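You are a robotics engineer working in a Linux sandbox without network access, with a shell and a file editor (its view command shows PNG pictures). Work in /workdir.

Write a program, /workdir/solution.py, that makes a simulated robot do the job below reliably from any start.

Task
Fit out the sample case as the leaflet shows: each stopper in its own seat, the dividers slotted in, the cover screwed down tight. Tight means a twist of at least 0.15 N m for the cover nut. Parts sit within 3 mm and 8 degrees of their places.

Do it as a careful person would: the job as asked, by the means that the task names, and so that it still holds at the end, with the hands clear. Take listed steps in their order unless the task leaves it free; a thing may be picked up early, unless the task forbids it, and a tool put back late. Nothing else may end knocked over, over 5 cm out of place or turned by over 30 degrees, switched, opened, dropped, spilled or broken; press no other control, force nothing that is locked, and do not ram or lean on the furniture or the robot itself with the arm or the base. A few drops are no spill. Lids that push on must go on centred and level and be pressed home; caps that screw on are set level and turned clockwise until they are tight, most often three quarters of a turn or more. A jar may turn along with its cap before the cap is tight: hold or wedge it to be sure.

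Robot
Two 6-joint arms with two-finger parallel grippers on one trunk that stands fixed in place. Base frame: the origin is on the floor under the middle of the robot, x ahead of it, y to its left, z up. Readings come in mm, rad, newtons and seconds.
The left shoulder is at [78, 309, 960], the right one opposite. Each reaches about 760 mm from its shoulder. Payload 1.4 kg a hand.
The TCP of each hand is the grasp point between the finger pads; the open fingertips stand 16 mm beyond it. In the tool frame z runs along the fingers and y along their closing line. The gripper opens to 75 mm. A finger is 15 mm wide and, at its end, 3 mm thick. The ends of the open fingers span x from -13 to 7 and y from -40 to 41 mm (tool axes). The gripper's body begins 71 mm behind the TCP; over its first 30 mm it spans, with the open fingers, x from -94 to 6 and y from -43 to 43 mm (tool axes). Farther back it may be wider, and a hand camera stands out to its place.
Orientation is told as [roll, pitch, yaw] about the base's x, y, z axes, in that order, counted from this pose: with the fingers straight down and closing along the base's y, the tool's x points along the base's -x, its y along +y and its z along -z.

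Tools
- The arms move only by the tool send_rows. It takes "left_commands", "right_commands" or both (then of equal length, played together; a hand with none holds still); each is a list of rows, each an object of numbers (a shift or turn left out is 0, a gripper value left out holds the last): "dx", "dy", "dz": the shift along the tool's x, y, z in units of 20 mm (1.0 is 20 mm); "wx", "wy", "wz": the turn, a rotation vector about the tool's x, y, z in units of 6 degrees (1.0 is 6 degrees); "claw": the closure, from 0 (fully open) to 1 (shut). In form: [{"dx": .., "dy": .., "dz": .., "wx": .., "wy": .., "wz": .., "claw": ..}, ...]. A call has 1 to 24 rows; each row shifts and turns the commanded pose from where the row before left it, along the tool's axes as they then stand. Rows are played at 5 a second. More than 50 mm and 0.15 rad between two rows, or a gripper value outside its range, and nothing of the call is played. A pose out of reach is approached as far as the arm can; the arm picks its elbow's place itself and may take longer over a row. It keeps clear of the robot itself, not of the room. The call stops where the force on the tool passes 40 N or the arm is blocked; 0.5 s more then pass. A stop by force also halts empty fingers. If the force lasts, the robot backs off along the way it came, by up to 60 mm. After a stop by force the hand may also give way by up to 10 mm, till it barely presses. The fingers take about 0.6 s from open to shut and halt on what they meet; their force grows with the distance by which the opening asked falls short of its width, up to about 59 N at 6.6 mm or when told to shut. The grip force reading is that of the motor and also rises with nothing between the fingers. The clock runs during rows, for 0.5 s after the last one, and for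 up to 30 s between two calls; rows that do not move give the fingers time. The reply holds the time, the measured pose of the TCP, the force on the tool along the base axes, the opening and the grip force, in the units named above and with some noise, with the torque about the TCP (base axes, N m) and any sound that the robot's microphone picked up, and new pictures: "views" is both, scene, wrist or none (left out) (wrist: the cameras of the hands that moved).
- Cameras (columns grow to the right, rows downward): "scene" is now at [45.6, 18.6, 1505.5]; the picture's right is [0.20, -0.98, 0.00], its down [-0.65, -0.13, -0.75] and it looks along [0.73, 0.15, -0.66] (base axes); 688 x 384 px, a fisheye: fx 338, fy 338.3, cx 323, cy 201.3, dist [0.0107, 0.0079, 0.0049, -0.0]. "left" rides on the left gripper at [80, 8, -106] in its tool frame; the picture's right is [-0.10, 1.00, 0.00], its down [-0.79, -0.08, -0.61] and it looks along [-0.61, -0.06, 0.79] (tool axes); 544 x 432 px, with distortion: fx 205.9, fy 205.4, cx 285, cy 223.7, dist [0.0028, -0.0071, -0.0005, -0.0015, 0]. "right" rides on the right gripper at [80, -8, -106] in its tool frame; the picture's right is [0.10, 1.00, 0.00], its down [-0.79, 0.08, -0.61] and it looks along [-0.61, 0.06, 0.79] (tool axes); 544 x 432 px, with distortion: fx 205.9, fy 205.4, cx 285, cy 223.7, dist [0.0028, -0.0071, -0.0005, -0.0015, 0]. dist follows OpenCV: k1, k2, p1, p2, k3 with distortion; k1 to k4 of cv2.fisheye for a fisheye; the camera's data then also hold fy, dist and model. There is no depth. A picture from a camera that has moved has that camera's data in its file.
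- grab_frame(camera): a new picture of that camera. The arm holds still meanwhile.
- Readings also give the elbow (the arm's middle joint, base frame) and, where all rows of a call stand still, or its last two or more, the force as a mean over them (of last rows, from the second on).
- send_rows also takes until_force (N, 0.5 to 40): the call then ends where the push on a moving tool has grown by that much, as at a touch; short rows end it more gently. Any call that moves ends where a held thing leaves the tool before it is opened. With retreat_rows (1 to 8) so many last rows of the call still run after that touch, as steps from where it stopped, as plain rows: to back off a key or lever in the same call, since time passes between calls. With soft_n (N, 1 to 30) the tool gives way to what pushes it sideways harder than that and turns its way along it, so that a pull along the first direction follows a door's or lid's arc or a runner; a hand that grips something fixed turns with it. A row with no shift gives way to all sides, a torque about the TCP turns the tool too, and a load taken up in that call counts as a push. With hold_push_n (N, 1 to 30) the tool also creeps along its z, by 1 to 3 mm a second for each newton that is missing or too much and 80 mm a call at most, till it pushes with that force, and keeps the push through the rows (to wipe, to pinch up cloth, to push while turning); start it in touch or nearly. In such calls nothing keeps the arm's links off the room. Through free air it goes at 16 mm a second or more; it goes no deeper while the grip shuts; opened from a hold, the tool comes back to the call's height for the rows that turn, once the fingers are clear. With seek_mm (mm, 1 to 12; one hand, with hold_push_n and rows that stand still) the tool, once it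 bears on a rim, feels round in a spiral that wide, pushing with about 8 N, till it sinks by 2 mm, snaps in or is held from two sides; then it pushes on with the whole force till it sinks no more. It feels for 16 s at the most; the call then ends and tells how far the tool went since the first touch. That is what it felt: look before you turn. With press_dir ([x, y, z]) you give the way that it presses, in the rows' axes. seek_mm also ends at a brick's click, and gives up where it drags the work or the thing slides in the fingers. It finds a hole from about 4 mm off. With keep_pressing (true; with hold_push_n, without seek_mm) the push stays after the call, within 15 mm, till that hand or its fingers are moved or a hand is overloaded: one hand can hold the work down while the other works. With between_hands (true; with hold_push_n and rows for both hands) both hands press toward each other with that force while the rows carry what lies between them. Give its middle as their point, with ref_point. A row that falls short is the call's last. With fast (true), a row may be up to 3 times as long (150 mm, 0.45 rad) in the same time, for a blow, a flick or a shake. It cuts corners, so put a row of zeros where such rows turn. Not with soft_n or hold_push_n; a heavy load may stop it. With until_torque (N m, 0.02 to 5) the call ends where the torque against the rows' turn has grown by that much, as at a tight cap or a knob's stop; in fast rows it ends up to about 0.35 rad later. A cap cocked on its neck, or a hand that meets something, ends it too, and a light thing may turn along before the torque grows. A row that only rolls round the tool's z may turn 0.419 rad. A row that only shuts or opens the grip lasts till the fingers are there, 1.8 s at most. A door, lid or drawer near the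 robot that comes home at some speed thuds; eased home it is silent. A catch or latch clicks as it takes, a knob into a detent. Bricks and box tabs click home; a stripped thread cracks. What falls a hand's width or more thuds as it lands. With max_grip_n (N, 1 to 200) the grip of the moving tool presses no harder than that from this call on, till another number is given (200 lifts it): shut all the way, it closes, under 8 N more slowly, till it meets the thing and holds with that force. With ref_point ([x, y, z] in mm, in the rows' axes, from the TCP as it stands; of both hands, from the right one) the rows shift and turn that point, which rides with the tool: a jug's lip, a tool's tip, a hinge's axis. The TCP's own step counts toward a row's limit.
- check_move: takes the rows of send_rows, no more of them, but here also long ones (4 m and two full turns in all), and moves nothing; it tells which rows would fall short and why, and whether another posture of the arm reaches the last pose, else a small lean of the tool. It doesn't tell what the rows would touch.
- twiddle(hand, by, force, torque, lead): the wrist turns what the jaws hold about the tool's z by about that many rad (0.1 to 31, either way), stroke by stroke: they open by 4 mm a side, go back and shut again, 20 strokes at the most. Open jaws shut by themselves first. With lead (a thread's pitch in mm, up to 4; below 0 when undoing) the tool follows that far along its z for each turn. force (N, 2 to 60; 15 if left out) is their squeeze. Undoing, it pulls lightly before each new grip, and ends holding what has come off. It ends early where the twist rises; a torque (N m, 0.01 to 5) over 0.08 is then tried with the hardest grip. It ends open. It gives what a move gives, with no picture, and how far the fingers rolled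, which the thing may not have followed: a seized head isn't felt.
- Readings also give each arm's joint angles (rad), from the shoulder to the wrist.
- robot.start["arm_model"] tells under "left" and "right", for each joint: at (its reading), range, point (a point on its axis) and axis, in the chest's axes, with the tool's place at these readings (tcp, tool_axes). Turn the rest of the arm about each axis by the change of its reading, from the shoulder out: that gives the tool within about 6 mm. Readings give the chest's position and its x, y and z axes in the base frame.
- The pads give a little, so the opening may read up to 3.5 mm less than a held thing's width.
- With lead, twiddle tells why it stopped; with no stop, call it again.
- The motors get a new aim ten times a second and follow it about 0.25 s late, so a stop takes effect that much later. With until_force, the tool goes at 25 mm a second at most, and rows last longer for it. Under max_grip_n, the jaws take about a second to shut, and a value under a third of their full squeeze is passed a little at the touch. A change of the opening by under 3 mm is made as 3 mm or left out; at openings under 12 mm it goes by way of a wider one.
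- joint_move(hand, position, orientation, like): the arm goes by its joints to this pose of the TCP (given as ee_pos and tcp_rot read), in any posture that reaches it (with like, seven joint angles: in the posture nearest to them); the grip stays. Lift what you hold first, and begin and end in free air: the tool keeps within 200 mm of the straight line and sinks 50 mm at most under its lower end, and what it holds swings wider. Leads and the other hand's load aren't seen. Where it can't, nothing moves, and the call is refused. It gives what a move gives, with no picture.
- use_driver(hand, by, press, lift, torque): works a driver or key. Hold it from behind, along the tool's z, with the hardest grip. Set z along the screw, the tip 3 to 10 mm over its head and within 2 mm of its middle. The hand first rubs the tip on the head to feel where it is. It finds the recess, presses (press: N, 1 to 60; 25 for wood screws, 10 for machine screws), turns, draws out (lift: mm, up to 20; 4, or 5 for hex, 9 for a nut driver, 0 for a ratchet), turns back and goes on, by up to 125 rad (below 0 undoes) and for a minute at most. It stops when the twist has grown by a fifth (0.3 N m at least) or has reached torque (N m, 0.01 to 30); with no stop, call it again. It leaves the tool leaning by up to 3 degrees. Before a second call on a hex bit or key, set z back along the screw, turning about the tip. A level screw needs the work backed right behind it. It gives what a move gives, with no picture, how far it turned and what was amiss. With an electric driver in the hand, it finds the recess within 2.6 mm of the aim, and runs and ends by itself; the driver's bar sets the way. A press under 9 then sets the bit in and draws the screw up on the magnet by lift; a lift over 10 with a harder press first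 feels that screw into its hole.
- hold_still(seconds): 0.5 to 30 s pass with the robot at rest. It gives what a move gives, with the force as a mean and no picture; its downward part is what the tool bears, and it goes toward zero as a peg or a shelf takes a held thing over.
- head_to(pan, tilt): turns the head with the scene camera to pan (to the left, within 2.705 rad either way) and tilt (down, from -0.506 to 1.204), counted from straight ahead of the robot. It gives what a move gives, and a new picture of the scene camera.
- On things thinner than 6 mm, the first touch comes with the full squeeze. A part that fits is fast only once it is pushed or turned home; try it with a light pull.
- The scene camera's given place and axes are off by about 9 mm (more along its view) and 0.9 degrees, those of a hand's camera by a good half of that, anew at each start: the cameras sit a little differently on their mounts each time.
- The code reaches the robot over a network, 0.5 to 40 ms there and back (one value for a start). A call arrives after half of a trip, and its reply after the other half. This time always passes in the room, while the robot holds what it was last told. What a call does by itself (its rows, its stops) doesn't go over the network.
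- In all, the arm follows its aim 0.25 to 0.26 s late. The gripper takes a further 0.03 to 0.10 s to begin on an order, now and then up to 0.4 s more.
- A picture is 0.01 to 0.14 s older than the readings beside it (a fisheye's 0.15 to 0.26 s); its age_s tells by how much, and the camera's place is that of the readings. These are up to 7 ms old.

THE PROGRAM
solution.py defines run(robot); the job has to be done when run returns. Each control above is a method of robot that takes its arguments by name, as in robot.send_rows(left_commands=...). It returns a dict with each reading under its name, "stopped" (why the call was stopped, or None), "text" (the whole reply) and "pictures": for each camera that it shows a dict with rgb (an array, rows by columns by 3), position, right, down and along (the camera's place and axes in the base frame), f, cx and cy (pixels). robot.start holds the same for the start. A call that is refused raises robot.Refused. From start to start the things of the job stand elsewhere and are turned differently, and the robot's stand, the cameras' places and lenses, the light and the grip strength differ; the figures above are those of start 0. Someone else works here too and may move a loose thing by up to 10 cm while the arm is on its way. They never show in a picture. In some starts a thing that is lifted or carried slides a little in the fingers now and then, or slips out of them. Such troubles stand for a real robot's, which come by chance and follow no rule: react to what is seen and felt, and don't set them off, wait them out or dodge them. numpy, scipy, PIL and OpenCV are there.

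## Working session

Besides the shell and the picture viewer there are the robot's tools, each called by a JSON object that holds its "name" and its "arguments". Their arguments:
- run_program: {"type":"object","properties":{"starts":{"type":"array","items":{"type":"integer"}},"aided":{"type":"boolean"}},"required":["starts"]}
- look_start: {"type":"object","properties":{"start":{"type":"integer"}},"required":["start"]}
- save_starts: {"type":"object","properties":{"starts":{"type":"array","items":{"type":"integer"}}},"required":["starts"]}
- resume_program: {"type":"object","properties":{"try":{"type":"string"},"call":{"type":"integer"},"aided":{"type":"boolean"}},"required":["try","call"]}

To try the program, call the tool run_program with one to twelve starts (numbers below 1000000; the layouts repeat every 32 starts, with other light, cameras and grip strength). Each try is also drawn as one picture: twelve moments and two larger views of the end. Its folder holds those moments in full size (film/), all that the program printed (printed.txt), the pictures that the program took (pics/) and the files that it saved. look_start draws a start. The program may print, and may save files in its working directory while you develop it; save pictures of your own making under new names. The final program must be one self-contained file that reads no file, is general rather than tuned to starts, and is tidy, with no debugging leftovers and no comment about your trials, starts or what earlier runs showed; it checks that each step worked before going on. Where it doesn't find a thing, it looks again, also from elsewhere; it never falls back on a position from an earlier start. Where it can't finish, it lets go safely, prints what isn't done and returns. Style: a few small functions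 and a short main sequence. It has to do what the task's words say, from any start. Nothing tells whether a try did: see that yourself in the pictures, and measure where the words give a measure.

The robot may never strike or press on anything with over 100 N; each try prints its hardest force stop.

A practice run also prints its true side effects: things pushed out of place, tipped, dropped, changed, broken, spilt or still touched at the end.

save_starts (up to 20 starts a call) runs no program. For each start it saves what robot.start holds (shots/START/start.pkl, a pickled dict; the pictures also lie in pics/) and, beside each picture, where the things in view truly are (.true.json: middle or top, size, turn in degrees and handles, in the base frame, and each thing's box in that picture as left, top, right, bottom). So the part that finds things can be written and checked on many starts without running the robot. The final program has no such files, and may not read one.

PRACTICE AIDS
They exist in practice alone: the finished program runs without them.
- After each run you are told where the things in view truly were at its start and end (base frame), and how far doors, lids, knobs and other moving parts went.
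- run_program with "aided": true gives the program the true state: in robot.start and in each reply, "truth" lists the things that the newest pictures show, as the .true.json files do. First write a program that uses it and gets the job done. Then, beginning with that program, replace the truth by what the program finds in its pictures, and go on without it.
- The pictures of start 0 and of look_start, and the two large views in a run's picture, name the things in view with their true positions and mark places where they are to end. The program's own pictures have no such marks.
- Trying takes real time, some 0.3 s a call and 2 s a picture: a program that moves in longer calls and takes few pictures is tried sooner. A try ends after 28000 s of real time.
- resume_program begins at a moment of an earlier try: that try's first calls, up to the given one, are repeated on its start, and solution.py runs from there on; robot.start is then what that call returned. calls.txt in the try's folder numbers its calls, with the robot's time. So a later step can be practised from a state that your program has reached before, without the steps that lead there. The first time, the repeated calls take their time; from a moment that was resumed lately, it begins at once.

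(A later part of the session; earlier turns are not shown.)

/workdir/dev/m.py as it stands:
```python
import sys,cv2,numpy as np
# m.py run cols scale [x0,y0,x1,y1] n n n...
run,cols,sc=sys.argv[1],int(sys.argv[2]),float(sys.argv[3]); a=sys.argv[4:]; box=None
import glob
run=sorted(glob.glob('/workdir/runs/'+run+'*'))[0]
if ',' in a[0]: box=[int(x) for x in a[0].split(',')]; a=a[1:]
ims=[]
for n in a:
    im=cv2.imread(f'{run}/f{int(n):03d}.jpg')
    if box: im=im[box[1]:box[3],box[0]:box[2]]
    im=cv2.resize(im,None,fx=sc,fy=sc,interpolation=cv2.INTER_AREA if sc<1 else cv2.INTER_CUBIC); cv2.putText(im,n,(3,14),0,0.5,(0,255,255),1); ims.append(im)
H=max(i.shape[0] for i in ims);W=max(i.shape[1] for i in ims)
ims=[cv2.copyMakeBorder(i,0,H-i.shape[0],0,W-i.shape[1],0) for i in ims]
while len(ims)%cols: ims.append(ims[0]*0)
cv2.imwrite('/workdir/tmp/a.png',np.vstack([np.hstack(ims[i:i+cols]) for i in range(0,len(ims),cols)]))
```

```bash
cd /workdir && sed -n 295,640p src/60_steps.py
```

```text
    place = bare_place(bench, nut_arm(bench, nut), 220)
    take_small(bench, nut, nut_grip, 15, 17)
    set_down(bench, nut_arm(bench, nut), nut, place)


def shove_case(bench, goal):
    """Slides the case with both fingers on its front wall: pulls on its rim, or pushes on its face."""
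    case, off = bench.case, 14 * np.sign(bench.case.place[0] - goal[0, 3])
    hooks = [tips_at((26 * np.tan(np.radians(lean)) - 64.5 if off > 0 else -90, 0, 20), 0, lean) for lean in range(30, 46, 3)]
    room = lambda hook, arm: min(0.25, *(arm.room(T @ moved(hook, (off, 0, 60))) for T in (case.pose, goal)))
    hook, arm = max(product(hooks, bench.arms), key=lambda way: room(*way))
    bench.other(arm).rest()
    arm.jaws(75)
    for _ in range(3):
        arm.travel(case.pose @ moved(hook, (off, 0, 50)))
        if bench.observe(arm, case, 3) < 10:
            break
    arm.glide(case.pose @ moved(hook, (off, 0, 0)))
    target = goal
    for _ in range(3):
        arm.glide(target @ hook, step=8)
        pushed = arm.pose @ inv(hook)
        case.at(flat(*pushed[:2, 3], TABLE, heading(pushed[:3, 0])))
        bench.observe(arm, case, 5)
        log("case", case.place, case.yaw, arm.side, hook[:3, 2])  # DEV
        if abs(case.place[0] - goal[0, 3]) < 6:
            break
        target = moved(target, (goal[0, 3] - case.place[0], 0, 0))
    arm.glide(case.pose @ moved(hook, (off, 0, 0)), case.pose @ moved(hook, (off, 0, 60)))
    if abs(case.place[0] - goal[0, 3]) > 15:
        raise Trouble("the case doesn't slide")


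def draw_case(bench):
    """Draws the case to where both hands reach its studs straight down, between the tray and the cover."""
    area = grid((400, 0), (120, 160), 4, TABLE)
    edge = area[(bare_table(bench, bench.scene(), area).mean(1) > 0.5).argmax(), 0, 0]
    right, left = (put(t.pose, t.corners)[:, 1] for t in (bench.tray, bench.cover))
    log("edge", edge, right.max(), left.min())  # DEV
    bench.working_place = flat(np.clip(edge + 50, 432, 446), np.clip((right.max() + left.min()) / 2, -8, 8), TABLE)
    shove_case(bench, bench.working_place)


def return_case(bench):
    shove_case(bench, moved(bench.case.home, (-22, 0, 0)))


# ---------------------------------------------------------------- the stoppers

def stopper_grip(bench, stopper):
    """An arm and a hand pose that leave room both where the stopper is and at its seat, or None."""
    sides = range(-80, 81, 20) if stopper.round else [0, 180]
    here, options = stopper.pose @ flat(0, 0, 0, -stopper.yaw * stopper.round), []
    for arm, lean in product(bench.arms, range(4, 37, 4)):
        grips = [tips_at((0, 0, stopper.hold), side, lean) for side in sides]
        pick, place = (np.array([bench.ease(arm, T @ G, stopper.width + spare, stopper) for G in grips]) - 0.01 * np.abs(sides)
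                       for T, spare in ((here, 14), (bench.case.pose @ moved(stopper.seat, 3 * UP), 8)))
        options.append((pick.max() + place.max() - 0.12 * lean, arm, here @ grips[pick.argmax()]))
    worth, arm, hand = max(options, key=lambda option: option[0])
    log(stopper.name, arm.side, worth, hand[:3, 2], arm.reply["t"])  # DEV
    return (arm, hand) if worth > -20 and bench.gap(hand, stopper.width + 14, stopper) > 0.5 else None


def edge_into_ring(bench, arm, stopper, seat):
    """Sets the stopper's edge into the ring, draws it against the ring's wall and lays it level."""
    radius = stopper.corners[:, 0].max()
    toes, tip = [put(flat(0, 0, 0, yaw), (radius, 0, 0)) for yaw in range(0, 360, 30)], 0.32 * radius
    hand = lambda toe: bench.case.pose @ seat @ tipped(toe, 0, 0, tip) @ inv(stopper.local)
    toe = max(toes, key=lambda toe: bench.ease(arm, hand(toe), stopper.width, stopper) + 0.05 * (hand(toe) @ arm.eye)[2, 3])
    for _ in range(4):
        carry(bench, arm, stopper, seat @ tipped(toe, RING + 10, -2.5, tip))
        arm.lower(*aim(bench, arm, stopper, seat @ tipped(toe, RING, -2.5, tip), [toe], 1.0), 4)
        carry(bench, arm, stopper, seat @ tipped(toe, 0, 3, tip), step=1.5, push=1)
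        log(" drawn", (inv(bench.case.pose @ seat) @ stopper.pose)[:3, 3], heights(stopper, [toe]))  # DEV
        for aside in (0, 3, -3):
            carry(bench, arm, stopper, seat @ frame(np.cross(UP, toe) * aside / radius) @ tipped(toe, -2, 2, 0), step=5, push=1)
            log(" level", (inv(bench.case.pose @ seat) @ stopper.pose)[:3, 3])  # DEV
            if heights(stopper, [(0, 0, 0)])[0] < 1.5:
                return arm.press(3, stopper.place)
    raise Trouble(f"the {stopper.name} doesn't go into its ring")


def seat_stopper(bench, stopper):
    take_small(bench, stopper, stopper_grip, 10, 14)
    arm = bench.holder(stopper)
    seats = [stopper.seat @ T for T in turns(range(0, 360, 10 if stopper.round else 180))]
    hand = lambda seat: bench.case.pose @ seat @ inv(stopper.local)
    seat = max(seats, key=lambda T: bench.ease(arm, hand(T), stopper.width + 8, stopper) - 0.01 * abs(heading(-hand(T)[:3, 0])))
    bring(bench, arm, stopper, moved(seat, 45 * UP))
    if stopper.round:
        edge_into_ring(bench, arm, stopper, seat)
    else:
        enter(bench, arm, stopper, seat, [(x, 0, 0) for x in (-20, 20)], BOX, 0.8, max(BOX - stopper.hold, 0))
    let_go(arm, stopper, bench.case, 8)
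    arm.glide(arm.above(arm.pose, 25), step=5)
    return arm


def off_seat(bench, stopper):
    return put(inv(bench.case.pose @ stopper.seat), stopper.centre) - stopper.middle


def in_seat(bench, stopper, within):
    log(" off seat", off_seat(bench, stopper), askew(stopper, stopper.pose))  # DEV
    return norm(off_seat(bench, stopper)) < within and askew(stopper, stopper.pose) < 5.5


def inspect(bench, arm, stopper):
    """Looks at a stopper in its seat from two sides, so that a slant shows."""
    bench.other(arm).rest()
    arm.jaws(40)
    views = []
    for roll in sorted((-70, 70), key=lambda roll: roll * arm.q[5]):
        arm.travel(arm.over(stopper.on(bench.case, stopper.seat).place + 85 * UP, 5, roll), TABLE + 85)
        views.append(arm.view())
    bench.observe(arm, bench.case, view=views[1])
    bench.align(views[0], None, {}, bench.group(bench.case), spread(2, 0.4), widths=[1], good=FAIR)
    for _ in range(2):
        if not bench.align(Views(views), None, {stopper: spread(1, 6 - 6 * stopper.spin)}, sway=STEADY, widths=[1]):
            raise Trouble(f"the {stopper.name} isn't in its seat")
    log(" inspected", stopper.match, stopper.seen, askew(stopper, stopper.pose))  # DEV


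def put_stopper(bench, stopper, within=2.1):
    """Seats a stopper, unless it sits already, and looks whether it does. One that jams in its ring is pressed home."""
    arm = bench.right if in_seat(bench, stopper, within) else seat_stopper(bench, stopper)
    if stopper.astray:      # it has just been seen in its seat from three sides
        stopper.on(bench.case).astray = False
    else:
        inspect(bench, arm, stopper)
    for force in (14, 20, 23):
        if stopper.round and (askew(stopper, stopper.pose) > 3.5 or off_seat(bench, stopper)[2] > 1.3):
            arm, top = bench.nearest(stopper.place), np.r_[stopper.centre[:2], TABLE + FLOOR + stopper.corners[:, 2].max()]
            press_on(bench, arm, stopper, arm.over(top, ahead=16), force)
            inspect(bench, arm, stopper)
    if not in_seat(bench, stopper, within):
        raise Trouble(f"the {stopper.name} doesn't sit right")


def check_stopper(bench, stopper):
    put_stopper(bench, stopper, 2.9)


# ---------------------------------------------------------------- the dividers
# A divider can only be gripped squarely if its plane passes near the shoulder, so its rack is turned for that.
# Its heel is the end at the hand, its toe the other one.

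def face(arm, plate):
    """Makes the plate's nearer end its heel. Tells which way along its x leads away from the arm."""
    plate.local = plate.local @ flat(0, 0, 0, 180 * (put(inv(plate.pose), arm.base)[1] > 0))
    return -np.sign(put(inv(plate.pose), arm.base)[0])


def heel_grip(plate, lean, slant=0):
    return tips_at((0, -plate.hold, 23), 90 + slant, lean)


def square_grip(bench, arm, plate, rack_pose=None):
    """A grip near the heel of a divider in its rack, or None. Its clips let it tilt a little toward the arm.
    For a pose that the rack is yet to be given, some reach is kept in hand."""
    pose = upright(plate) if rack_pose is None else rack_pose @ inv(plate.base.pose) @ upright(plate)
    away = -np.sign(put(inv(pose), arm.base)[0])
    for lean, tilt in product(range(30, 53 if rack_pose is None else 47, 2), (0, 0.06)):
        grip = frame(R=turn((0, -away * tilt * (lean > 40), 0))) @ heel_grip(plate, lean)
        if arm.room(pose @ grip) > min(0.3, 1.45 - lean / 40) and bench.gap(pose @ grip, 18, plate.base) > 3:
            return grip
    return None


def astride(bench, arm, plate, grip, opening):
    """Lowers the open fingers to both sides of a divider."""
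    bench.other(arm).rest()
    arm.jaws(opening)
    arm.travel(arm.lifted(upright(plate) @ grip, 28))
    if bench.observe(arm, plate) > 25:
        raise Trouble(f"the {plate.name} is being moved")
    arm.poise(upright(plate) @ grip, TIPS, 2, 22, tilt=3)
    arm.lower(upright(plate) @ grip, TIPS)


def swing(plate, yaw):
    """A turn of the long divider and its rack about the point that stays when its heel is moved."""
    pivot = upright(plate) @ flat(0, 40, 0)
    return pivot @ flat(0, 0, 0, yaw) @ inv(pivot)


def plan_hook(bench, arm, plate):
    """How to draw the long divider within reach with one pad behind its top edge: cost, grip, opening and shift."""
    away, pose = face(arm, plate), upright(plate)
    needed = next((yaw for yaw in range(50) if square_grip(bench, arm, plate, swing(plate, -away * yaw) @ plate.base.pose) is not None), 50)
    shift = put(swing(plate, -away * min(needed + 3, 20)) @ pose, (0, -130, 0)) - put(pose, (0, -130, 0))
    wedge = lambda slant, lean, _: np.degrees(np.arctan(np.tan(np.radians(lean)) * np.sin(np.radians(slant))))
    others = [t for t in bench.things if t is not plate]
    ways = sorted(product(range(15, 80, 5), range(36, 61, 3), range(15, 76, 15)), key=lambda way: max(wedge(*way), 30) + 0.1 * way[2])
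    for depth, (slant, lean, roll), opening in product((12, 10, 8), ways, (30, 42)):
        grip = tool((5 * away, -130, 37), 90 - away * slant, lean, away * roll) \
            @ frame((-5.5, away * opening / 2, depth / np.cos(np.radians(lean)) - 16))
        if arm.room(pose @ grip) > 0.06:
            points = put(pose @ grip, hand_points(opening))
            if min(t.gap(np.vstack([points, points + shift])) for t in others) > 7 \
                    and plate.gap(points) > 0 and plate.gap(points + 6 * away * pose[:3, 0]) > 1:
                return wedge(slant, lean, roll) + 2 * needed - 10 * depth, grip, opening, shift - 5 * away * pose[:3, 0]
    return np.inf, None, 0, None


def draw_long_rack(bench, arm):
    """Draws one end of the long divider toward the robot, until a hand can take it."""
    plate, rack = bench.long_divider, bench.long_rack
    bench.other(arm).rest()
    for _ in range(6):
        away = face(arm, plate)
        arm.jaws(75)
        arm.travel(arm.over(put(plate.pose, (-60 * away, -60, 85)), 25))
        bench.observe(arm, plate, 6)
        rack.home = rack.pose if rack.home is None else rack.home
        log(" rack", plate.base.place, plate.base.yaw, plate.local[:3, 3], np.degrees(angle(plate.local)))  # DEV
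        if square_grip(bench, arm, plate, rack.pose) is not None:
            return
        cost, grip, opening, shift = plan_hook(bench, arm, plate)
        if grip is None:
            break
        log("hook", arm.side, cost, grip[:3, 2], opening, shift)  # DEV
        astride(bench, arm, plate, grip, opening)
        arm.glide(moved(arm.pose, shift), step=3, push=0.5)
        rack.at(swing(plate, -away * np.degrees((norm(shift) - 5) / 170)) @ rack.pose)
        arm.glide(arm.lifted(arm.pose, 35), step=6)
    raise Trouble("the long divider stays out of reach")


def turn_back(bench, rack):
    """Pushes on a clip of an empty rack until the rack is turned about as it was."""
    arm = min(bench.arms, key=lambda arm: norm(put(rack.pose, rack.clips) - arm.base, axis=1).min())
    bench.other(arm).rest()
    tips = lambda clip, way, mm: arm.over(put(rack.pose, clip + mm * way + 11 * UP), 30, 70, ahead=16)
    for _ in range(5):
        off = heading((inv(rack.pose) @ rack.home)[:3, 0])
        log(" off home", off, rack.place - rack.home[:3, 3])  # DEV
        lever = lambda clip, way: np.sign(off) * np.cross(clip, way)[2]
        if abs(off) < 20:
            return
        pushes = [push for push in product(rack.clips, np.vstack([np.eye(3)[:2], -np.eye(3)[:2]])) if lever(*push) > 40]
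        clip, way = min(pushes, key=lambda push: norm(put(rack.pose, push[0]) - arm.base) + push[0] @ push[1])
        behind = (rack.corners[:, :2] ** 2).sum(1).max() / lever(clip, way)
        goal = lambda yaw: tips(clip, way, np.radians(yaw) * (behind + lever(clip, way)) - 13)
        yaw = next((yaw for yaw in np.arange(min(abs(off) - 11, 15), 3, -1) if arm.room(goal(yaw)) > 0.03), 0)
        if not yaw:
            break
        arm.jaws(10)
        arm.travel(arm.lifted(tips(clip, way, -28), 25))
        bench.observe(arm, rack, 3)
        arm.poise(tips(clip, way, -28), TIPS, 3, 15, tilt=4)
        arm.lower(tips(clip, way, -28), TIPS)
        back, pivot = arm.lifted(tips(clip, way, -24), 45), frame(np.sign(off) * behind * np.cross(UP, way))
        arm.glide(goal(yaw), step=4)
        rack.at(rack.pose @ pivot @ flat(0, 0, 0, np.sign(off) * yaw) @ inv(pivot))
        arm.glide(back)
        bench.observe(arm, rack, 6)
    if abs(off) > 28:
        raise Trouble(f"the {rack.name} stays turned")


def slide_rack(arm, rack, goal):
    """Slides the short rack toward a pose, as far as the arm reaches, by the divider in the fingers."""
    hold = inv(rack.pose) @ arm.pose
    way = [rack.pose] + list(takewhile(lambda T: arm.room(T @ hold) > 0.05, (between(rack.pose, goal, k / 20) for k in range(1, 21))))
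    arm.glide(*(T @ hold for T in way[::-4][::-1]), step=5)
    arm.relax()
    rack.at(way[-1])
    log(" slid", len(way), goal[:3, 3], heading(goal[:3, 0]))  # DEV


def turn_rack(bench, arm, plate, goal):
    """Brings the short rack toward a pose, by one of its dividers. The jaws first turn it square to them."""
    rack, away = plate.base, face(arm, plate)
    forks = ((heel_grip(plate, 46, -away * slant), slant) for slant in range(0, 60, 2))
    grip, slant = next((G, slant) for G, slant in forks if arm.room(upright(plate) @ G) > 0.12 or slant == 58)
    log("fork", slant, rack.place, rack.yaw)  # DEV
    astride(bench, arm, plate, moved(grip, (6 * away * np.sin(np.radians(slant)), 0, 2)),
            20 * np.tan(np.radians(slant)) + 18 / np.cos(np.radians(slant)))
    pivot = frame(put(plate.pose, (0, -plate.hold, 0)))
    arm.jaws(0, 30)
    rack.at(pivot @ flat(0, 0, 0, -away * slant) @ inv(pivot) @ rack.pose)
    with suppress(Trouble):
        bench.observe(arm, plate, 5)
    log(" turned", rack.place, rack.yaw, arm.opening, plate.local[:3, 3])  # DEV
    slide_rack(arm, rack, goal)
    arm.jaws(20)
    arm.glide(arm.lifted(arm.pose, 45))
    view = arm.view()
    bench.observe(arm, plate, 4, view)
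    bench.align(view, arm, {plate: 4 * plate.play}, sway=STEADY, widths=[1], good=plate.match)
    log(" dragged", rack.place, rack.yaw, plate.local[:3, 3])  # DEV


def handy_place(bench, arm, rack, plates):
    """The pose nearest to the rack's home, clear of the other things, in which its dividers are within reach."""
    away, others = face(arm, plates[0]), [t for t in bench.things[1:] if not t.rides(rack)]
    outline = grid((0, 0), (72, 72), 8, 4).reshape(-1, 3)
    moves = [m for m in product(range(0, 84, 3), range(-30, 1, 10), range(-30, 31, 10)) if np.hypot(*m[1:]) < 33]
    for yaw, x, y in sorted(moves, key=lambda m: max(m[0], 12) + 0.12 * len(plates) * np.hypot(*m[1:])):
        pose = moved(rack.home @ flat(0, 0, 0, -away * yaw), (x, y, 0))
        if all(square_grip(bench, arm, p, moved(pose, (3 * len(plates) - 3, 0, 0))) is not None for p in plates[::-1]) \
                and min(t.gap(put(pose, outline)) for t in others) > 2:
            return pose
    raise Trouble("there is no room to turn the short rack")


def unrack(bench, plate):
    """Takes a divider out of its rack. Of the short ones the farthest comes first, and the last one slides the rack back."""
    rack, arm, plates = plate.base, bench.right, bench.group(plate.base)[1:]
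    if rack is bench.long_rack:
        arm = min(bench.arms, key=lambda arm: plan_hook(bench, arm, plate)[0])
        draw_long_rack(bench, arm)
    rack.home = rack.pose if rack.home is None else rack.home
    for each in plates:
        face(arm, each)
    for _ in range(3):
        if rack is bench.short_rack and square_grip(bench, arm, plate) is None:
            turn_rack(bench, arm, plates[0], handy_place(bench, arm, rack, plates))
    grip, homeward = square_grip(bench, arm, plate), rack is bench.short_rack and len(plates) == 1
    if grip is None:
        raise Trouble(f"the {plate.name} is out of reach")
    log(plate.name, arm.side, grip[:3, 2], arm.room(upright(plate) @ grip), arm.reply["t"])  # DEV
    goal = handy_place(bench, arm, rack, plates) if homeward else None
    take(bench, arm, plate, upright(plate) @ grip, 200)
    if homeward:
        slide_rack(arm, rack, goal)
    lifted, way = arm.lifted(arm.pose, 22), -plate.pose[:3, 1] if plates[1:] else -np.eye(3)[0]
    free = takewhile(lambda T: bench.gap(T, 4, rack) > 8 and arm.room(T) > 0.05, (moved(lifted, mm * (way + UP / 9)) for mm in range(10, 141, 10)))
    arm.glide(lifted, step=4)
    arm.glide([lifted, *free][-1])


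def loose_grips(plate):
    """Hand poses from above, across a divider however it lies, each with the width that it meets and its merit."""
    best, depths = (plate.hold, (5, 13)) if abs(plate.pose[2, 2]) > 0.84 else (46, (5, 13, 37))
    for end, back in product((1, -1), (16, 46, plate.hold)):
        section, along = put(plate.pose, [(0, -end * back, z) for z in np.linspace(0, 37, 38)]), heading(end * plate.pose[:3, 1])
        low, high = section[:, 2].min(), section[:, 2].max()
        for z, slant, lean in product({max(high - depth, low - 0.5) for depth in depths}, range(-36, 37, 12), range(16, 53, 4)):
            part, skew = section[section[:, 2] > z], np.radians(abs(slant))
            width = (norm((part[0] - part[-1])[:2]) + 4) / np.cos(skew) + 15 * np.tan(skew)
            merit = (low - z) / 4 - abs(back - best) / 6 - abs(slant) / 4 - abs(lean - 34) / 8
            yield tips_at(np.r_[part.mean(0)[:2], z], along + slant, lean), width, merit
```

```bash
cd /workdir && cat src/40_motion.py; cat dev/hooks.py; cat dev/build.sh; cat dev/x_cover.py
```

```text
# ---------------------------------------------------------------- moving an arm with soft, sticky joints

LAG = np.array([4.5, 21, 14, 11, 9, 8]) / 1000      # how far a sliding joint trails its command
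BIAS = np.array([0, -2, -2, -2, 0, 0]) / 1000       # the command that leaves a joint unloaded
STICK = np.array([10, 27, 17, 13, 10, 12]) / 1000   # the short pulse that just makes a joint slip
STIFFNESS = np.array([80, 80, 80, 10, 10, 10]) * 1000.0
CLEAR = TABLE + 115                                 # the height at which a hand passes over everything


class Arm(Linkage):
    """The hand is truly at drift @ fk(q + offsets) @ tip, and its camera at hand @ eye."""

    def __init__(self, robot, side):
        super().__init__(side)
        self.robot, self.hand = robot, Thing("hand", [])
        self.offsets, self.tip, self.drift = np.zeros(6), np.eye(4), np.eye(4)
        self.stick, self.q, self.backlash = np.array([STICK, STICK]), np.zeros(6), np.zeros(6)
        self.read(robot.start)
        self.eye = inv(self.reading) @ View(robot.start["pictures"][side]).pose
        self.sync()

    pose = property(lambda self: self.hand.pose)

    def true(self, q):
        return self.drift @ self.fk(q + self.backlash + self.offsets) @ self.tip

    def solve(self, T):
        return self.ik(inv(self.drift) @ T @ inv(self.tip)) - self.offsets - self.backlash

    def room(self, T):
        return self.slack(self.solve(T))

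    def facing(self, p, lean, roll=0.0):
        return tool(p, heading(p - self.base), lean, self.sign * roll)

    def over(self, p, lean=0, roll=0.0, ahead=0.0):
        """The hand at p, or that far behind it, leaning outward by at least that much and by as much as it takes to reach."""
        poses = [self.facing(p, more, roll) @ frame((0, 0, -ahead)) for more in range(lean, 58, 2)]
        return next((T for T in poses if self.room(T) > 0.2), poses[-1])

    def lifted(self, T, mm):
        """The pose raised by the shoulder alone, which takes no more reach."""
        return self.true(self.solve(T) - [0, mm / norm(T[:2, 3] - self.base[:2]), 0, 0, 0, 0])

    def above(self, T, mm):
        """The pose raised straight up, if that is within reach."""
        return max(moved(T, mm * UP), self.lifted(T, mm), key=lambda P: min(self.room(P), 0.15))

    def read(self, reply):
        R = Rotation.from_euler("xyz", reply[self.side + "_tcp_rot"]).as_matrix() @ DOWN
        self.reading, self.opening = frame(reply[self.side + "_ee_pos"], R), reply[self.side + "_grip_width"]
        before, self.q, self.reply = self.q, self.ik(self.reading), reply
        self.backlash[0] = np.clip(self.backlash[0] + before[0] - self.q[0], -0.0025, 0.0025)
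        self.hand.at(self.true(self.q)).bodies = hand_bodies(round(self.opening, 1))

    def view(self):
        return View(self.robot.grab_frame(camera=self.side)["pictures"][self.side], self.pose @ self.eye)

    def sync(self):
        """Makes the commanded pose known, by commanding the present one outright."""
        self.aim = self.reading
        rpy = Rotation.from_matrix(self.aim[:3, :3] @ DOWN).as_euler("xyz")
        with suppress(self.robot.Refused):
            self.read(self.robot.joint_move(hand=self.side, position=self.aim[:3, 3].tolist(), orientation=rpy.tolist()))

    def send(self, rows, **options):
        for k in range(0, len(rows), 24):
            self.read(self.robot.send_rows(**{self.side + "_commands": rows[k:k + 24]}, **options))
            if self.reply["stopped"]:
                why = self.reply["stopped"]
                log(" WHY", why[:110], self.reply[self.side + "_moment"][2])  # DEV
                self.sync()
                raise Trouble(f"the {self.side} arm was stopped: {why}")

    def play(self, commands, **options):
        """Plays joint commands, one a row."""
        rows = []
        for q in commands:
            start, goal = self.aim, self.fk(np.clip(q, LOW - 0.05, HIGH + 0.03))
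            whole = inv(start) @ goal
            n = int(max(norm(whole[:3, 3]) / 48, norm(angle(whole)) / 0.14)) + 1
            for k in range(n):
                pose = between(start, goal, (k + 1) / n)
                step, self.aim = inv(self.aim) @ pose, pose
                values = np.r_[step[:3, 3] / 20, np.degrees(angle(step)) / 6].tolist()
                rows.append(dict(zip(("dx", "dy", "dz", "wx", "wy", "wz"), values)))
        self.send(rows, **options)

    def jaws(self, opening, force=200):
        self.send([{"claw": float(np.clip(1 - opening / 75, 0, 1))}], max_grip_n=force)

    def follow(self, path, push=0.0, **options):
        """Follows joint angles, commanding ahead by what friction holds back, and pushing down with that force."""
        way = np.clip(np.diff(np.vstack([self.q, path]), axis=0) / 0.004, -1, 1)
        commands = list(path + BIAS + way * LAG - [self.jacobian(q)[2] * push / STIFFNESS for q in path])
        self.play(commands + commands[-1:], **options)

    def line(self, goals, step):
        path, start = [], self.pose
        for goal in goals:
            whole = inv(start) @ goal
            n = int(max(norm(whole[:3, 3]), 300 * norm(angle(whole))) / step) + 1
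            path += [self.solve(between(start, goal, (k + 1) / n)) for k in range(n)]
            start = goal

    def glide(self, *goals, step=15.0, **options):
        path = self.line(goals, step)
        if min(map(self.slack, path)) < min(self.slack(self.q), 0) - 0.03:
            raise Trouble(f"the {self.side} arm can't reach {goals[-1][:3, 3].round()}")
        self.follow(path, **options)
        if norm((self.pose - goals[-1])[:3, 3]) > 50:
            raise Trouble(f"the {self.side} arm is held up")

    def raised(self, T, z):
        """The pose lifted to at least that height, and leant outward and drawn in if it takes that."""
        rise, outward = max(z - T[2, 3], 0), flat(0, 0, 0, heading(T[:3, 3] - self.base))
        poses = [frame(T[:3, 3] + rise * UP - 100 * lean * outward[:3, 0], turn(-lean * outward[:3, 1]) @ T[:3, :3])
                 for lean in np.arange(0, 0.4, 0.02)]
        return next((P for P in poses if self.room(P) > 0.02), self.lifted(T, rise))

    def travel(self, goal, clear=CLEAR, step=35.0):
        """Goes up, across and down."""
        self.drift = np.eye(4)
        self.sync()
        start, end = self.raised(self.pose, clear), self.raised(goal, clear)
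        ways = [(start, end)] + [[self.raised(self.true(q), clear) for q in np.linspace(self.solve(T), self.solve(end), 12)]
                                 for T in (start, self.lifted(self.pose, max(clear - self.pose[2, 3], 0) + 30))]
        across = max(ways, key=lambda way: min(0, *map(self.slack, self.line(way, step))))
        self.glide(*across, goal, step=step)

    def rest(self, laden=False):
        """Moves the hand out of the way. A laden one stays over the table and keeps its lean."""
        x, lean = (440, np.degrees(np.arccos(-self.pose[2, 2]))) if laden else (300, 10)
        goal = self.facing(np.array([x, -480 * self.sign, 950]), lean)
        if norm(goal[:3, 3] - self.pose[:3, 3]) > 40:
            self.travel(goal, CLEAR + 50 if laden else TABLE + 100)

    def landing(self, goal, marks, joints):
        """Where the marks (points that ride with the hand) would land if only these joints moved:
        the joint angles, the sideways miss in mm and the tilt in degrees."""
        q = self.q.copy()
        for _ in range(4):
            T = self.true(q)
            J = np.array([self.jacobian(q + self.offsets, p) for p in put(T, marks)])
            miss, tilt = put(goal, marks) - put(T, marks), angle(goal @ inv(T))
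            rows = np.vstack([*J[:, :2], *0.2 * J[:, 2:3], 30 * J[:, 2].mean(0), 15 * J[0, 3:]])
            wants = np.r_[miss[:, :2].ravel(), 0.2 * miss[:, 2], 30 * miss[:, 2].mean(), 15 * tilt]
            q[joints] += np.linalg.lstsq(rows[:, joints], wants)[0]
        return q, norm(miss[:, :2], axis=1).max(), np.degrees(norm(tilt))

    def nudge(self, change):
        """Moves joints a little by a short pulse, and learns how much of it their friction takes."""
        start, way, size = self.q, np.sign(change), np.abs(change)
        side = (way > 0).astype(int), range(6)
        pulse = start + BIAS + way * (self.stick[side] + size + np.minimum(size * [0.6, 0, 0.2, 0.6, 0.6, 0.6], 0.007))
        self.play([pulse, pulse, start + BIAS + change])
        short = way * np.clip(start + change - self.q, -0.006, 0.006)
        self.stick[side] = np.clip(self.stick[side] + 0.5 * short, 0.4 * STICK, 2 * STICK)
        log("    nudge", change * 1000, (self.q - start) * 1000)  # DEV

    def height(self, goal, marks):
        return (put(self.pose, marks) - put(goal, marks))[:, 2].mean()

    def poise(self, goal, marks, within, above=0.0, tilt=1.2):
        """Sets the hand that far above the goal, such that lowering the shoulder alone lands the marks on it."""
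        play = max(within, 1.2) + 0.25 * above
        levers = np.array([500, 500, 500, 240, 170, 44 + norm(marks, axis=1).max()])
        lowest = np.inf
        for count in range(16):
            _, miss, lean = self.landing(goal, marks, [1])
            lowest = min(lowest, self.height(goal, marks))
            log("   poise %.2f %.2f h %.1f" % (miss, lean, self.height(goal, marks)))  # DEV
            if miss < within and lean < 1.5 * tilt and abs(self.height(goal, marks) - above) < play:
                return True
            if count > 5 and lowest > above + play + 5:
                break
            q, miss, lean = self.landing(goal, marks, [1, 3, 4, 5])
            if miss > 0.6 * within or lean > tilt:
                q = self.solve(goal)
            change = q - self.q - [0, above / norm(goal[:2, 3] - self.base[:2]), 0, 0, 0, 0]
            self.nudge(change * (np.abs(change) * levers > [0.7, 0.7 * play, 2, 0.4 * within, 0.3 * within, 0.3 * within]))
        self.stick = np.array([STICK, STICK])
        return False

    def lower(self, goal, marks, beyond=0.0):
        """Lowers the shoulder alone to that far beyond the goal. Tells how high above the goal the marks stay."""
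        q, start = self.landing(moved(goal, -beyond * UP), marks, [1])[0], self.q
        steps = int(abs(q[1] - start[1]) / 0.008) + 1
        way = np.sign(q - start) * (LAG + STICK) / 2
        self.play([start + (q - start) * min(k / steps, 1) + way + BIAS for k in range(1, steps + 2)])
        return self.height(goal, marks)

    def press(self, force, point):
        """Bears down on what lies under the point."""
        load = self.jacobian(self.q + self.offsets, point)[2] * -force / STIFFNESS
        push = self.q + BIAS + [0, LAG[1], 0, 0, 0, 0]
        self.play([push + load * share for share in (0.3, 0.7, 1, 1)])

    def relax(self):
        self.play([self.q + BIAS])


# ---- dev only
import pickle, time, os, re
_T0 = time.time()
np.set_printoptions(suppress=True, precision=2, linewidth=200)
_LOG = open("log.txt", "w"); _N = [0]; SAVE = [True]
def log(*a):
    print(*[("%.2f" % x if isinstance(x, (float, np.floating)) else x) for x in a], file=_LOG, flush=True)
def show(view, things, wanted, match):
    _N[0] += 1
    log("  [%03d] fit" % _N[0], ",".join(t.name[:10] for t in wanted[:1]), "%.2f" % match, "n=%d" % sum(t.seen for t in wanted))
    if SAVE[0]:
        k = 2
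        im = cv2.resize((255 * (view.rgb[:, :, ::-1] / 255) ** 0.8).astype(np.uint8), None, fx=k, fy=k, interpolation=cv2.INTER_CUBIC)
        try:
            for u in view.pixels(view.outlines(things, wanted, 4.0)[0]):
                cv2.circle(im, tuple(np.int32((u + .5) * k * 16 - 8)), 14, (255, 255, 0), -1, cv2.LINE_AA, 4)
        except Exception as e: pass
        cv2.imwrite("f%03d.jpg" % _N[0], im if view.parts[0].data["model"] == "fisheye" else im[::-1, ::-1], [1, 88])
def snap(b, arm, wanted): show(arm.view(), b.things + [arm.hand], wanted, 0)
def truth(robot, name, camera="scene"):
    t = robot.grab_frame(camera=camera).get("truth") or []
    return [(np.round(x["centre"], 1), x["yaw"]) for x in t if name in x["name"]]
def extra(r): return [l for l in r['text'].split('\n') if not l.startswith(('left_', 'right_', 'chest', 'head', 't:'))]
TRUTH = {}; CAP = [7200]
class Counted:
    def __init__(self, robot, n=0): self.r, self.n, self.start, self.Refused, self.t = robot, n, robot.start, robot.Refused, 0
    def __getattr__(self, k):
        def f(**a):
            self.n += 1
            if time.time() - _T0 > CAP[0]: raise RuntimeError('time cap')
            r = getattr(self.r, k)(**a)
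            self.t = r.get("t", self.t)
            if r.get("truth"): TRUTH["last"] = r["truth"]
            for l in r["text"].split("\n"):
                if re.search("sound|thud|click|crack|left the|leaves", l, re.I): log("  HEARD", self.t, l[:150])
            return r
        return f
def trouble(b):
    r = b.robot.grab_frame(camera="scene")
    _N[0] += 1; cv2.imwrite("f%03d.jpg" % _N[0], r["pictures"]["scene"]["rgb"][:, :, ::-1]); log("  [%03d] trouble scene" % _N[0])
    for a in b.arms:
        r = b.robot.grab_frame(camera=a.side)
        _N[0] += 1; cv2.imwrite("f%03d.jpg" % _N[0], r["pictures"][a.side]["rgb"][::-1, ::-1, ::-1]); log("  [%03d] trouble" % _N[0], a.side, a.opening)
    try: save(b, "tr%03d" % _N[0])
    except Exception as e: log("no save", e)
_run, _insist = run, insist
def insist(b, step, *things):
    log("STEP", step.__name__, *[t.name for t in things], b.robot.t, "call", b.robot.n, "real", int(time.time() - _T0))
    ok = _insist(b, step, *things)
    T = TRUTH.get("last", []); c = [x for x in T if x["name"] == "sample case"]
    for t in things:
        if c and t.rides(b.case) and t in b.stoppers + b.short_dividers + [b.long_divider]:
            C = flat(*c[0]["centre"][:2], TABLE, c[0]["yaw"] + 90)
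            for x in T:
                p = put(inv(C), x["centre"])
                if x["name"] == t.name and norm(p[:2] - t.local[:2, 3]) < 20: log(" TRUE", p.round(1), "tilt", x["tilt"])
    return ok
def save(b, name):
    for a in b.arms: a.reply = {k: v for k, v in a.reply.items() if k != 'pictures'}
    class P(pickle.Pickler):
        def persistent_id(s, o):
            if o is b.robot: return 'robot'
            if isinstance(o, type) and globals().get(o.__name__) is o and o.__name__ in ('Body', 'Thing', 'Arm', 'Bench', 'View'): return o.__name__
    b.calls = b.robot.n
    with open(name + '.ck', 'wb') as f: P(f).dump(b)
    log('SAVED', name, 'call', b.calls, 't', max(a.reply['t'] for a in b.arms))
def load(robot, path):
    robot = Counted(robot)
    class U(pickle.Unpickler):
        def persistent_load(s, k): return robot if k == 'robot' else globals()[k]
    b = U(open('/workdir/runs/' + path + '.ck', 'rb')).load(); robot.n = b.calls
    return b
def run(robot):
    import traceback
    try: main(robot)
    except Exception: log('CRASH', traceback.format_exc()[-900:]); print('CRASH')
def renew(b):
    """new models into an old checkpoint"""
    b.case.bodies = make_case(make_stoppers()).bodies
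    if not hasattr(b, 'studs'):
        b.studs = [make_stud().on(b.case, flat(x, y, WALL)) for x, y in STUDS]; b.things += b.studs
    for t, n in zip([b.table, b.tray] + b.stoppers + b.nuts + b.short_dividers + [b.long_divider], [make_table(), make_tray()] + make_stoppers() + [make_nut()] * 4 + [make_short_divider()] * 4 + [make_long_divider()]):
        t.bodies = n.bodies
        t.__dict__.update({k: v for k, v in n.__dict__.items() if k not in ("base", "local")})
    for t in b.things + [a.hand for a in b.arms]: t.play = IN_CLIPS if t.base in (b.long_rack, b.short_rack) else None
    b.long_rack.clips = make_rack("", (18, 70), 60, (0,)).clips; b.short_rack.clips = make_rack("", (72, 55), 45, RACK_PLACES).clips
    b.cover.bodies = make_cover('haze' if b.cover.base is b.case else 'glass').bodies
    return b
DUMP = [40]
def dump(b, view, arm, loose, wanted, sway):
    if not SAVE[0] or DUMP[0] <= 0: return
    DUMP[0] -= 1
    T = b.in_view(arm); ix = lambda t: -1 if t is None else T.index(t) if t in T else -2
    pickle.dump(dict(pic=[v.data for v in view.parts], cam=[v.pose for v in view.parts], things=[(t.name, ix(t.base), t.local, t.pose) for t in T], w=arm and arm.opening,
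                     loose={ix(t): s for t, s in loose.items()}, wanted=[ix(t) for t in wanted], sway=sway), open('d%03d.pkl' % _N[0], 'wb'))
def spy(b, thing):
    t = b.robot.grab_frame(camera="scene").get("truth") or []
    t = [x for x in t if x["name"] == thing.name]
    if t:
        x = min(t, key=lambda x: norm(np.array(x["centre"]) - thing.place)); log(" true", np.array(x["centre"]), x["yaw"])

def tt(b, arm, t, tag):
    if not TRUTH: return
    x = [x for x in b.robot.grab_frame(camera=arm.side).get("truth") or [] if x["name"] == t.name]
    log(" " + tag, x[0]["tilt"] if x else -1)
#!/bin/bash
# usage: dev/build.sh [dev files appended after the source]
cd /workdir; cat src/*.py "$@" > solution.py; python -c "import ast;ast.parse(open('solution.py').read())" && wc -l solution.py

def start_nut(bench, nut):
    arm, stud = nut_arm(bench, nut), bench.studs[bench.nuts.index(nut)]
    bench.other(arm).rest()
    set_nut_on(bench, arm, nut, stud)
    log("lean", arm.pose[:3, 2])
    twist_nut(arm, nut, azimuth(arm, nut) + 102, 7.9, 0.06)
    let_go(arm, nut, stud, 22)
    arm.glide(arm.above(arm.pose, 30))
def cover_off(b, cover):
    take(b, b.left, cover, cover.pose @ tips_at((0, 0, 7), 90, 30), 45, 24)
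    cover.bodies = make_cover().bodies
    set_down(b, b.left, cover, cover.home)
def main(robot):
    robot = Counted(robot); b = Bench(robot); CAP[0] = 1100
    for name, step, *things in plan(b)[:6]: insist(b, step, *things)
    while insist(b, put_cover, b.cover) and time.time() - _T0 < 700:
        insist(b, cover_off, b.cover)
    for nut in b.nuts: insist(b, start_nut, nut)
    log("END", robot.t, "real", int(time.time() - _T0))
```

```bash
cd /workdir && grep -n "STEP screw_nut" runs/053_start30/log.txt; awk '/STEP screw_nut/{n++} n==4' runs/053_start30/log.txt | grep -v "nudge" | head -90 | cut -c1-140; python dev/m.py 053_start30 3 0.5 672 673 674 675 676 677 678 679 680
```

```text
2037:STEP screw_nut cover nut 1603.00 call 1197 real 1976
2200:STEP screw_nut cover nut 1931.60 call 1369 real 2736
2320:STEP screw_nut cover nut 2233.00 call 1522 real 3502
2438:STEP screw_nut cover nut 2540.70 call 1673 real 4359
STEP screw_nut cover nut 2540.70 call 1673 real 4359
nut right 2540.70
      m 0.88 w 0.92
  [672] fit cover nut 0.90 n=36
      m 0.92 w 0.96
  [673] fit cover nut 0.94 n=40
   poise 3.90 1.10 h 8.9
   poise 0.37 0.31 h 0.8
      m 0.93 w 0.98
  [674] fit cover nut 0.96 n=42
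 shut [-0.9  -2.18 -2.25]
 gripped 24.60 [-1.73 -3.99 -5.55]
      m 0.52 w 0.58
  [675] fit cover nut 0.55 n=28
      m 0.69 w 0.77
  [676] fit cover nut 0.73 n=29
      m 0.90 w 0.84
  [677] fit case 0.87 n=210
      m 0.73 w 0.76
  [678] fit cover nut 0.75 n=26
      m 0.86 w 0.81
  [679] fit case 0.83 n=207
   poise 4.07 1.97 h 9.7
   poise 1.94 0.17 h 4.1
   poise 0.91 0.33 h 4.8
   poise 0.32 0.41 h 4.6
      m 0.80 w 0.84
  [680] fit cover nut 0.82 n=26
      m 0.89 w 0.82
  [681] fit case 0.85 n=204
 entered -4.81
 seated [-2.62  0.46 -0.72]
 t101:0.02 
      m 0.23 w 0.25
  [682] fit cover nut 0.24 n=36
      m 0.38 w 0.43
  [683] fit cover nut 0.41 n=35
TROUBLE the nut isn't on its stud 2582.60
  [684] trouble scene
  [685] trouble left 45.40
  [686] trouble right 47.70
SAVED tr686 call 1706 t 2582.60
  spot case [0.25 0.17 0.15]
      m 0.80 w 0.67
  [687] fit case 0.73 n=178
      m 0.81 w 0.68
  [688] fit case 0.75 n=178
  again case [427.67   7.9  740.  ] 1.32
  again cover nut [ 376.33 -151.33  795.58] 1.32
nut right 2594.30
      m 0.44 w 0.38
  [689] fit cover nut 0.41 n=33
      m 0.32 w 0.29
  [690] fit cover nut 0.30 n=36
TROUBLE the nut isn't on its stud 2604.60
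  [691] trouble scene
  [692] trouble left 57.40
  [693] trouble right 47.70
SAVED tr693 call 1723 t 2604.60
  spot case [0.26 0.18 0.16]
      m 0.80 w 0.63
  [694] fit case 0.71 n=178
      m 0.80 w 0.64
  [695] fit case 0.72 n=178
      m 0.54 w 0.05
  [696] fit case 0.29 n=181
      m 0.81 w 0.67
  [697] fit case 0.74 n=178
  again case [427.76   8.03 740.  ] 1.37
  again cover nut [ 376.56 -151.24  795.58] 1.37
nut right 2616.40
      m 0.35 w 0.33
  [698] fit cover nut 0.34 n=34
      m 0.41 w 0.41
  [699] fit cover nut 0.41 n=33
TROUBLE the nut isn't on its stud 2627.20
  [700] trouble scene
  [701] trouble left 69.40
  [702] trouble right 47.70
SAVED tr702 call 1740 t 2627.20
  spot case [0.26 0.18 0.17]
      m 0.81 w 0.67
  [703] fit case 0.74 n=178
      m 0.81 w 0.67
  [704] fit case 0.74 n=178
      m 0.53 w 0.05
  [705] fit case 0.29 n=180
      m 0.81 w 0.66
  [706] fit case 0.73 n=178
      m 0.36 w 0.37
```

View /workdir/tmp/a.png

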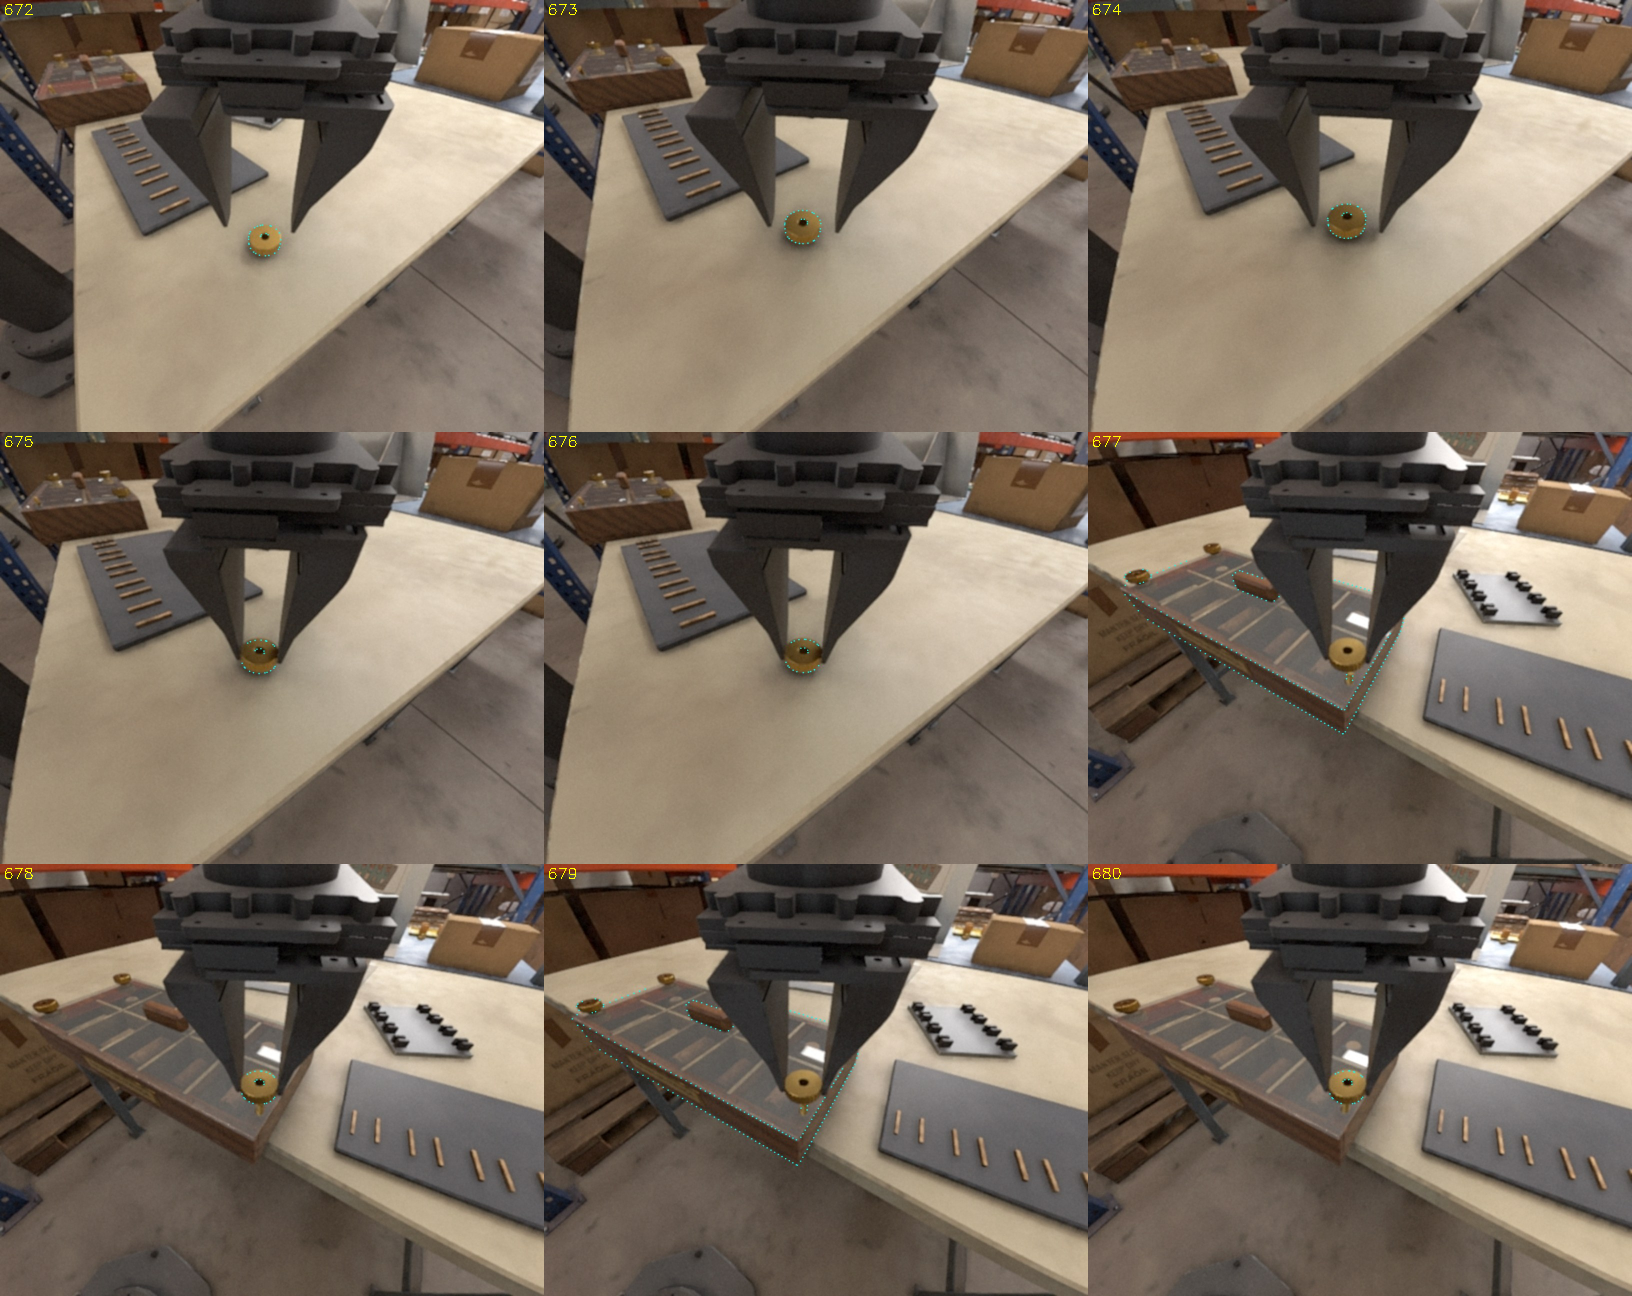

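```bash
cd /workdir && python dev/m.py 053_start30 4 2 420,340,620,560 674 675 676 678 680 682 683 689
```

```text
(no output)
```

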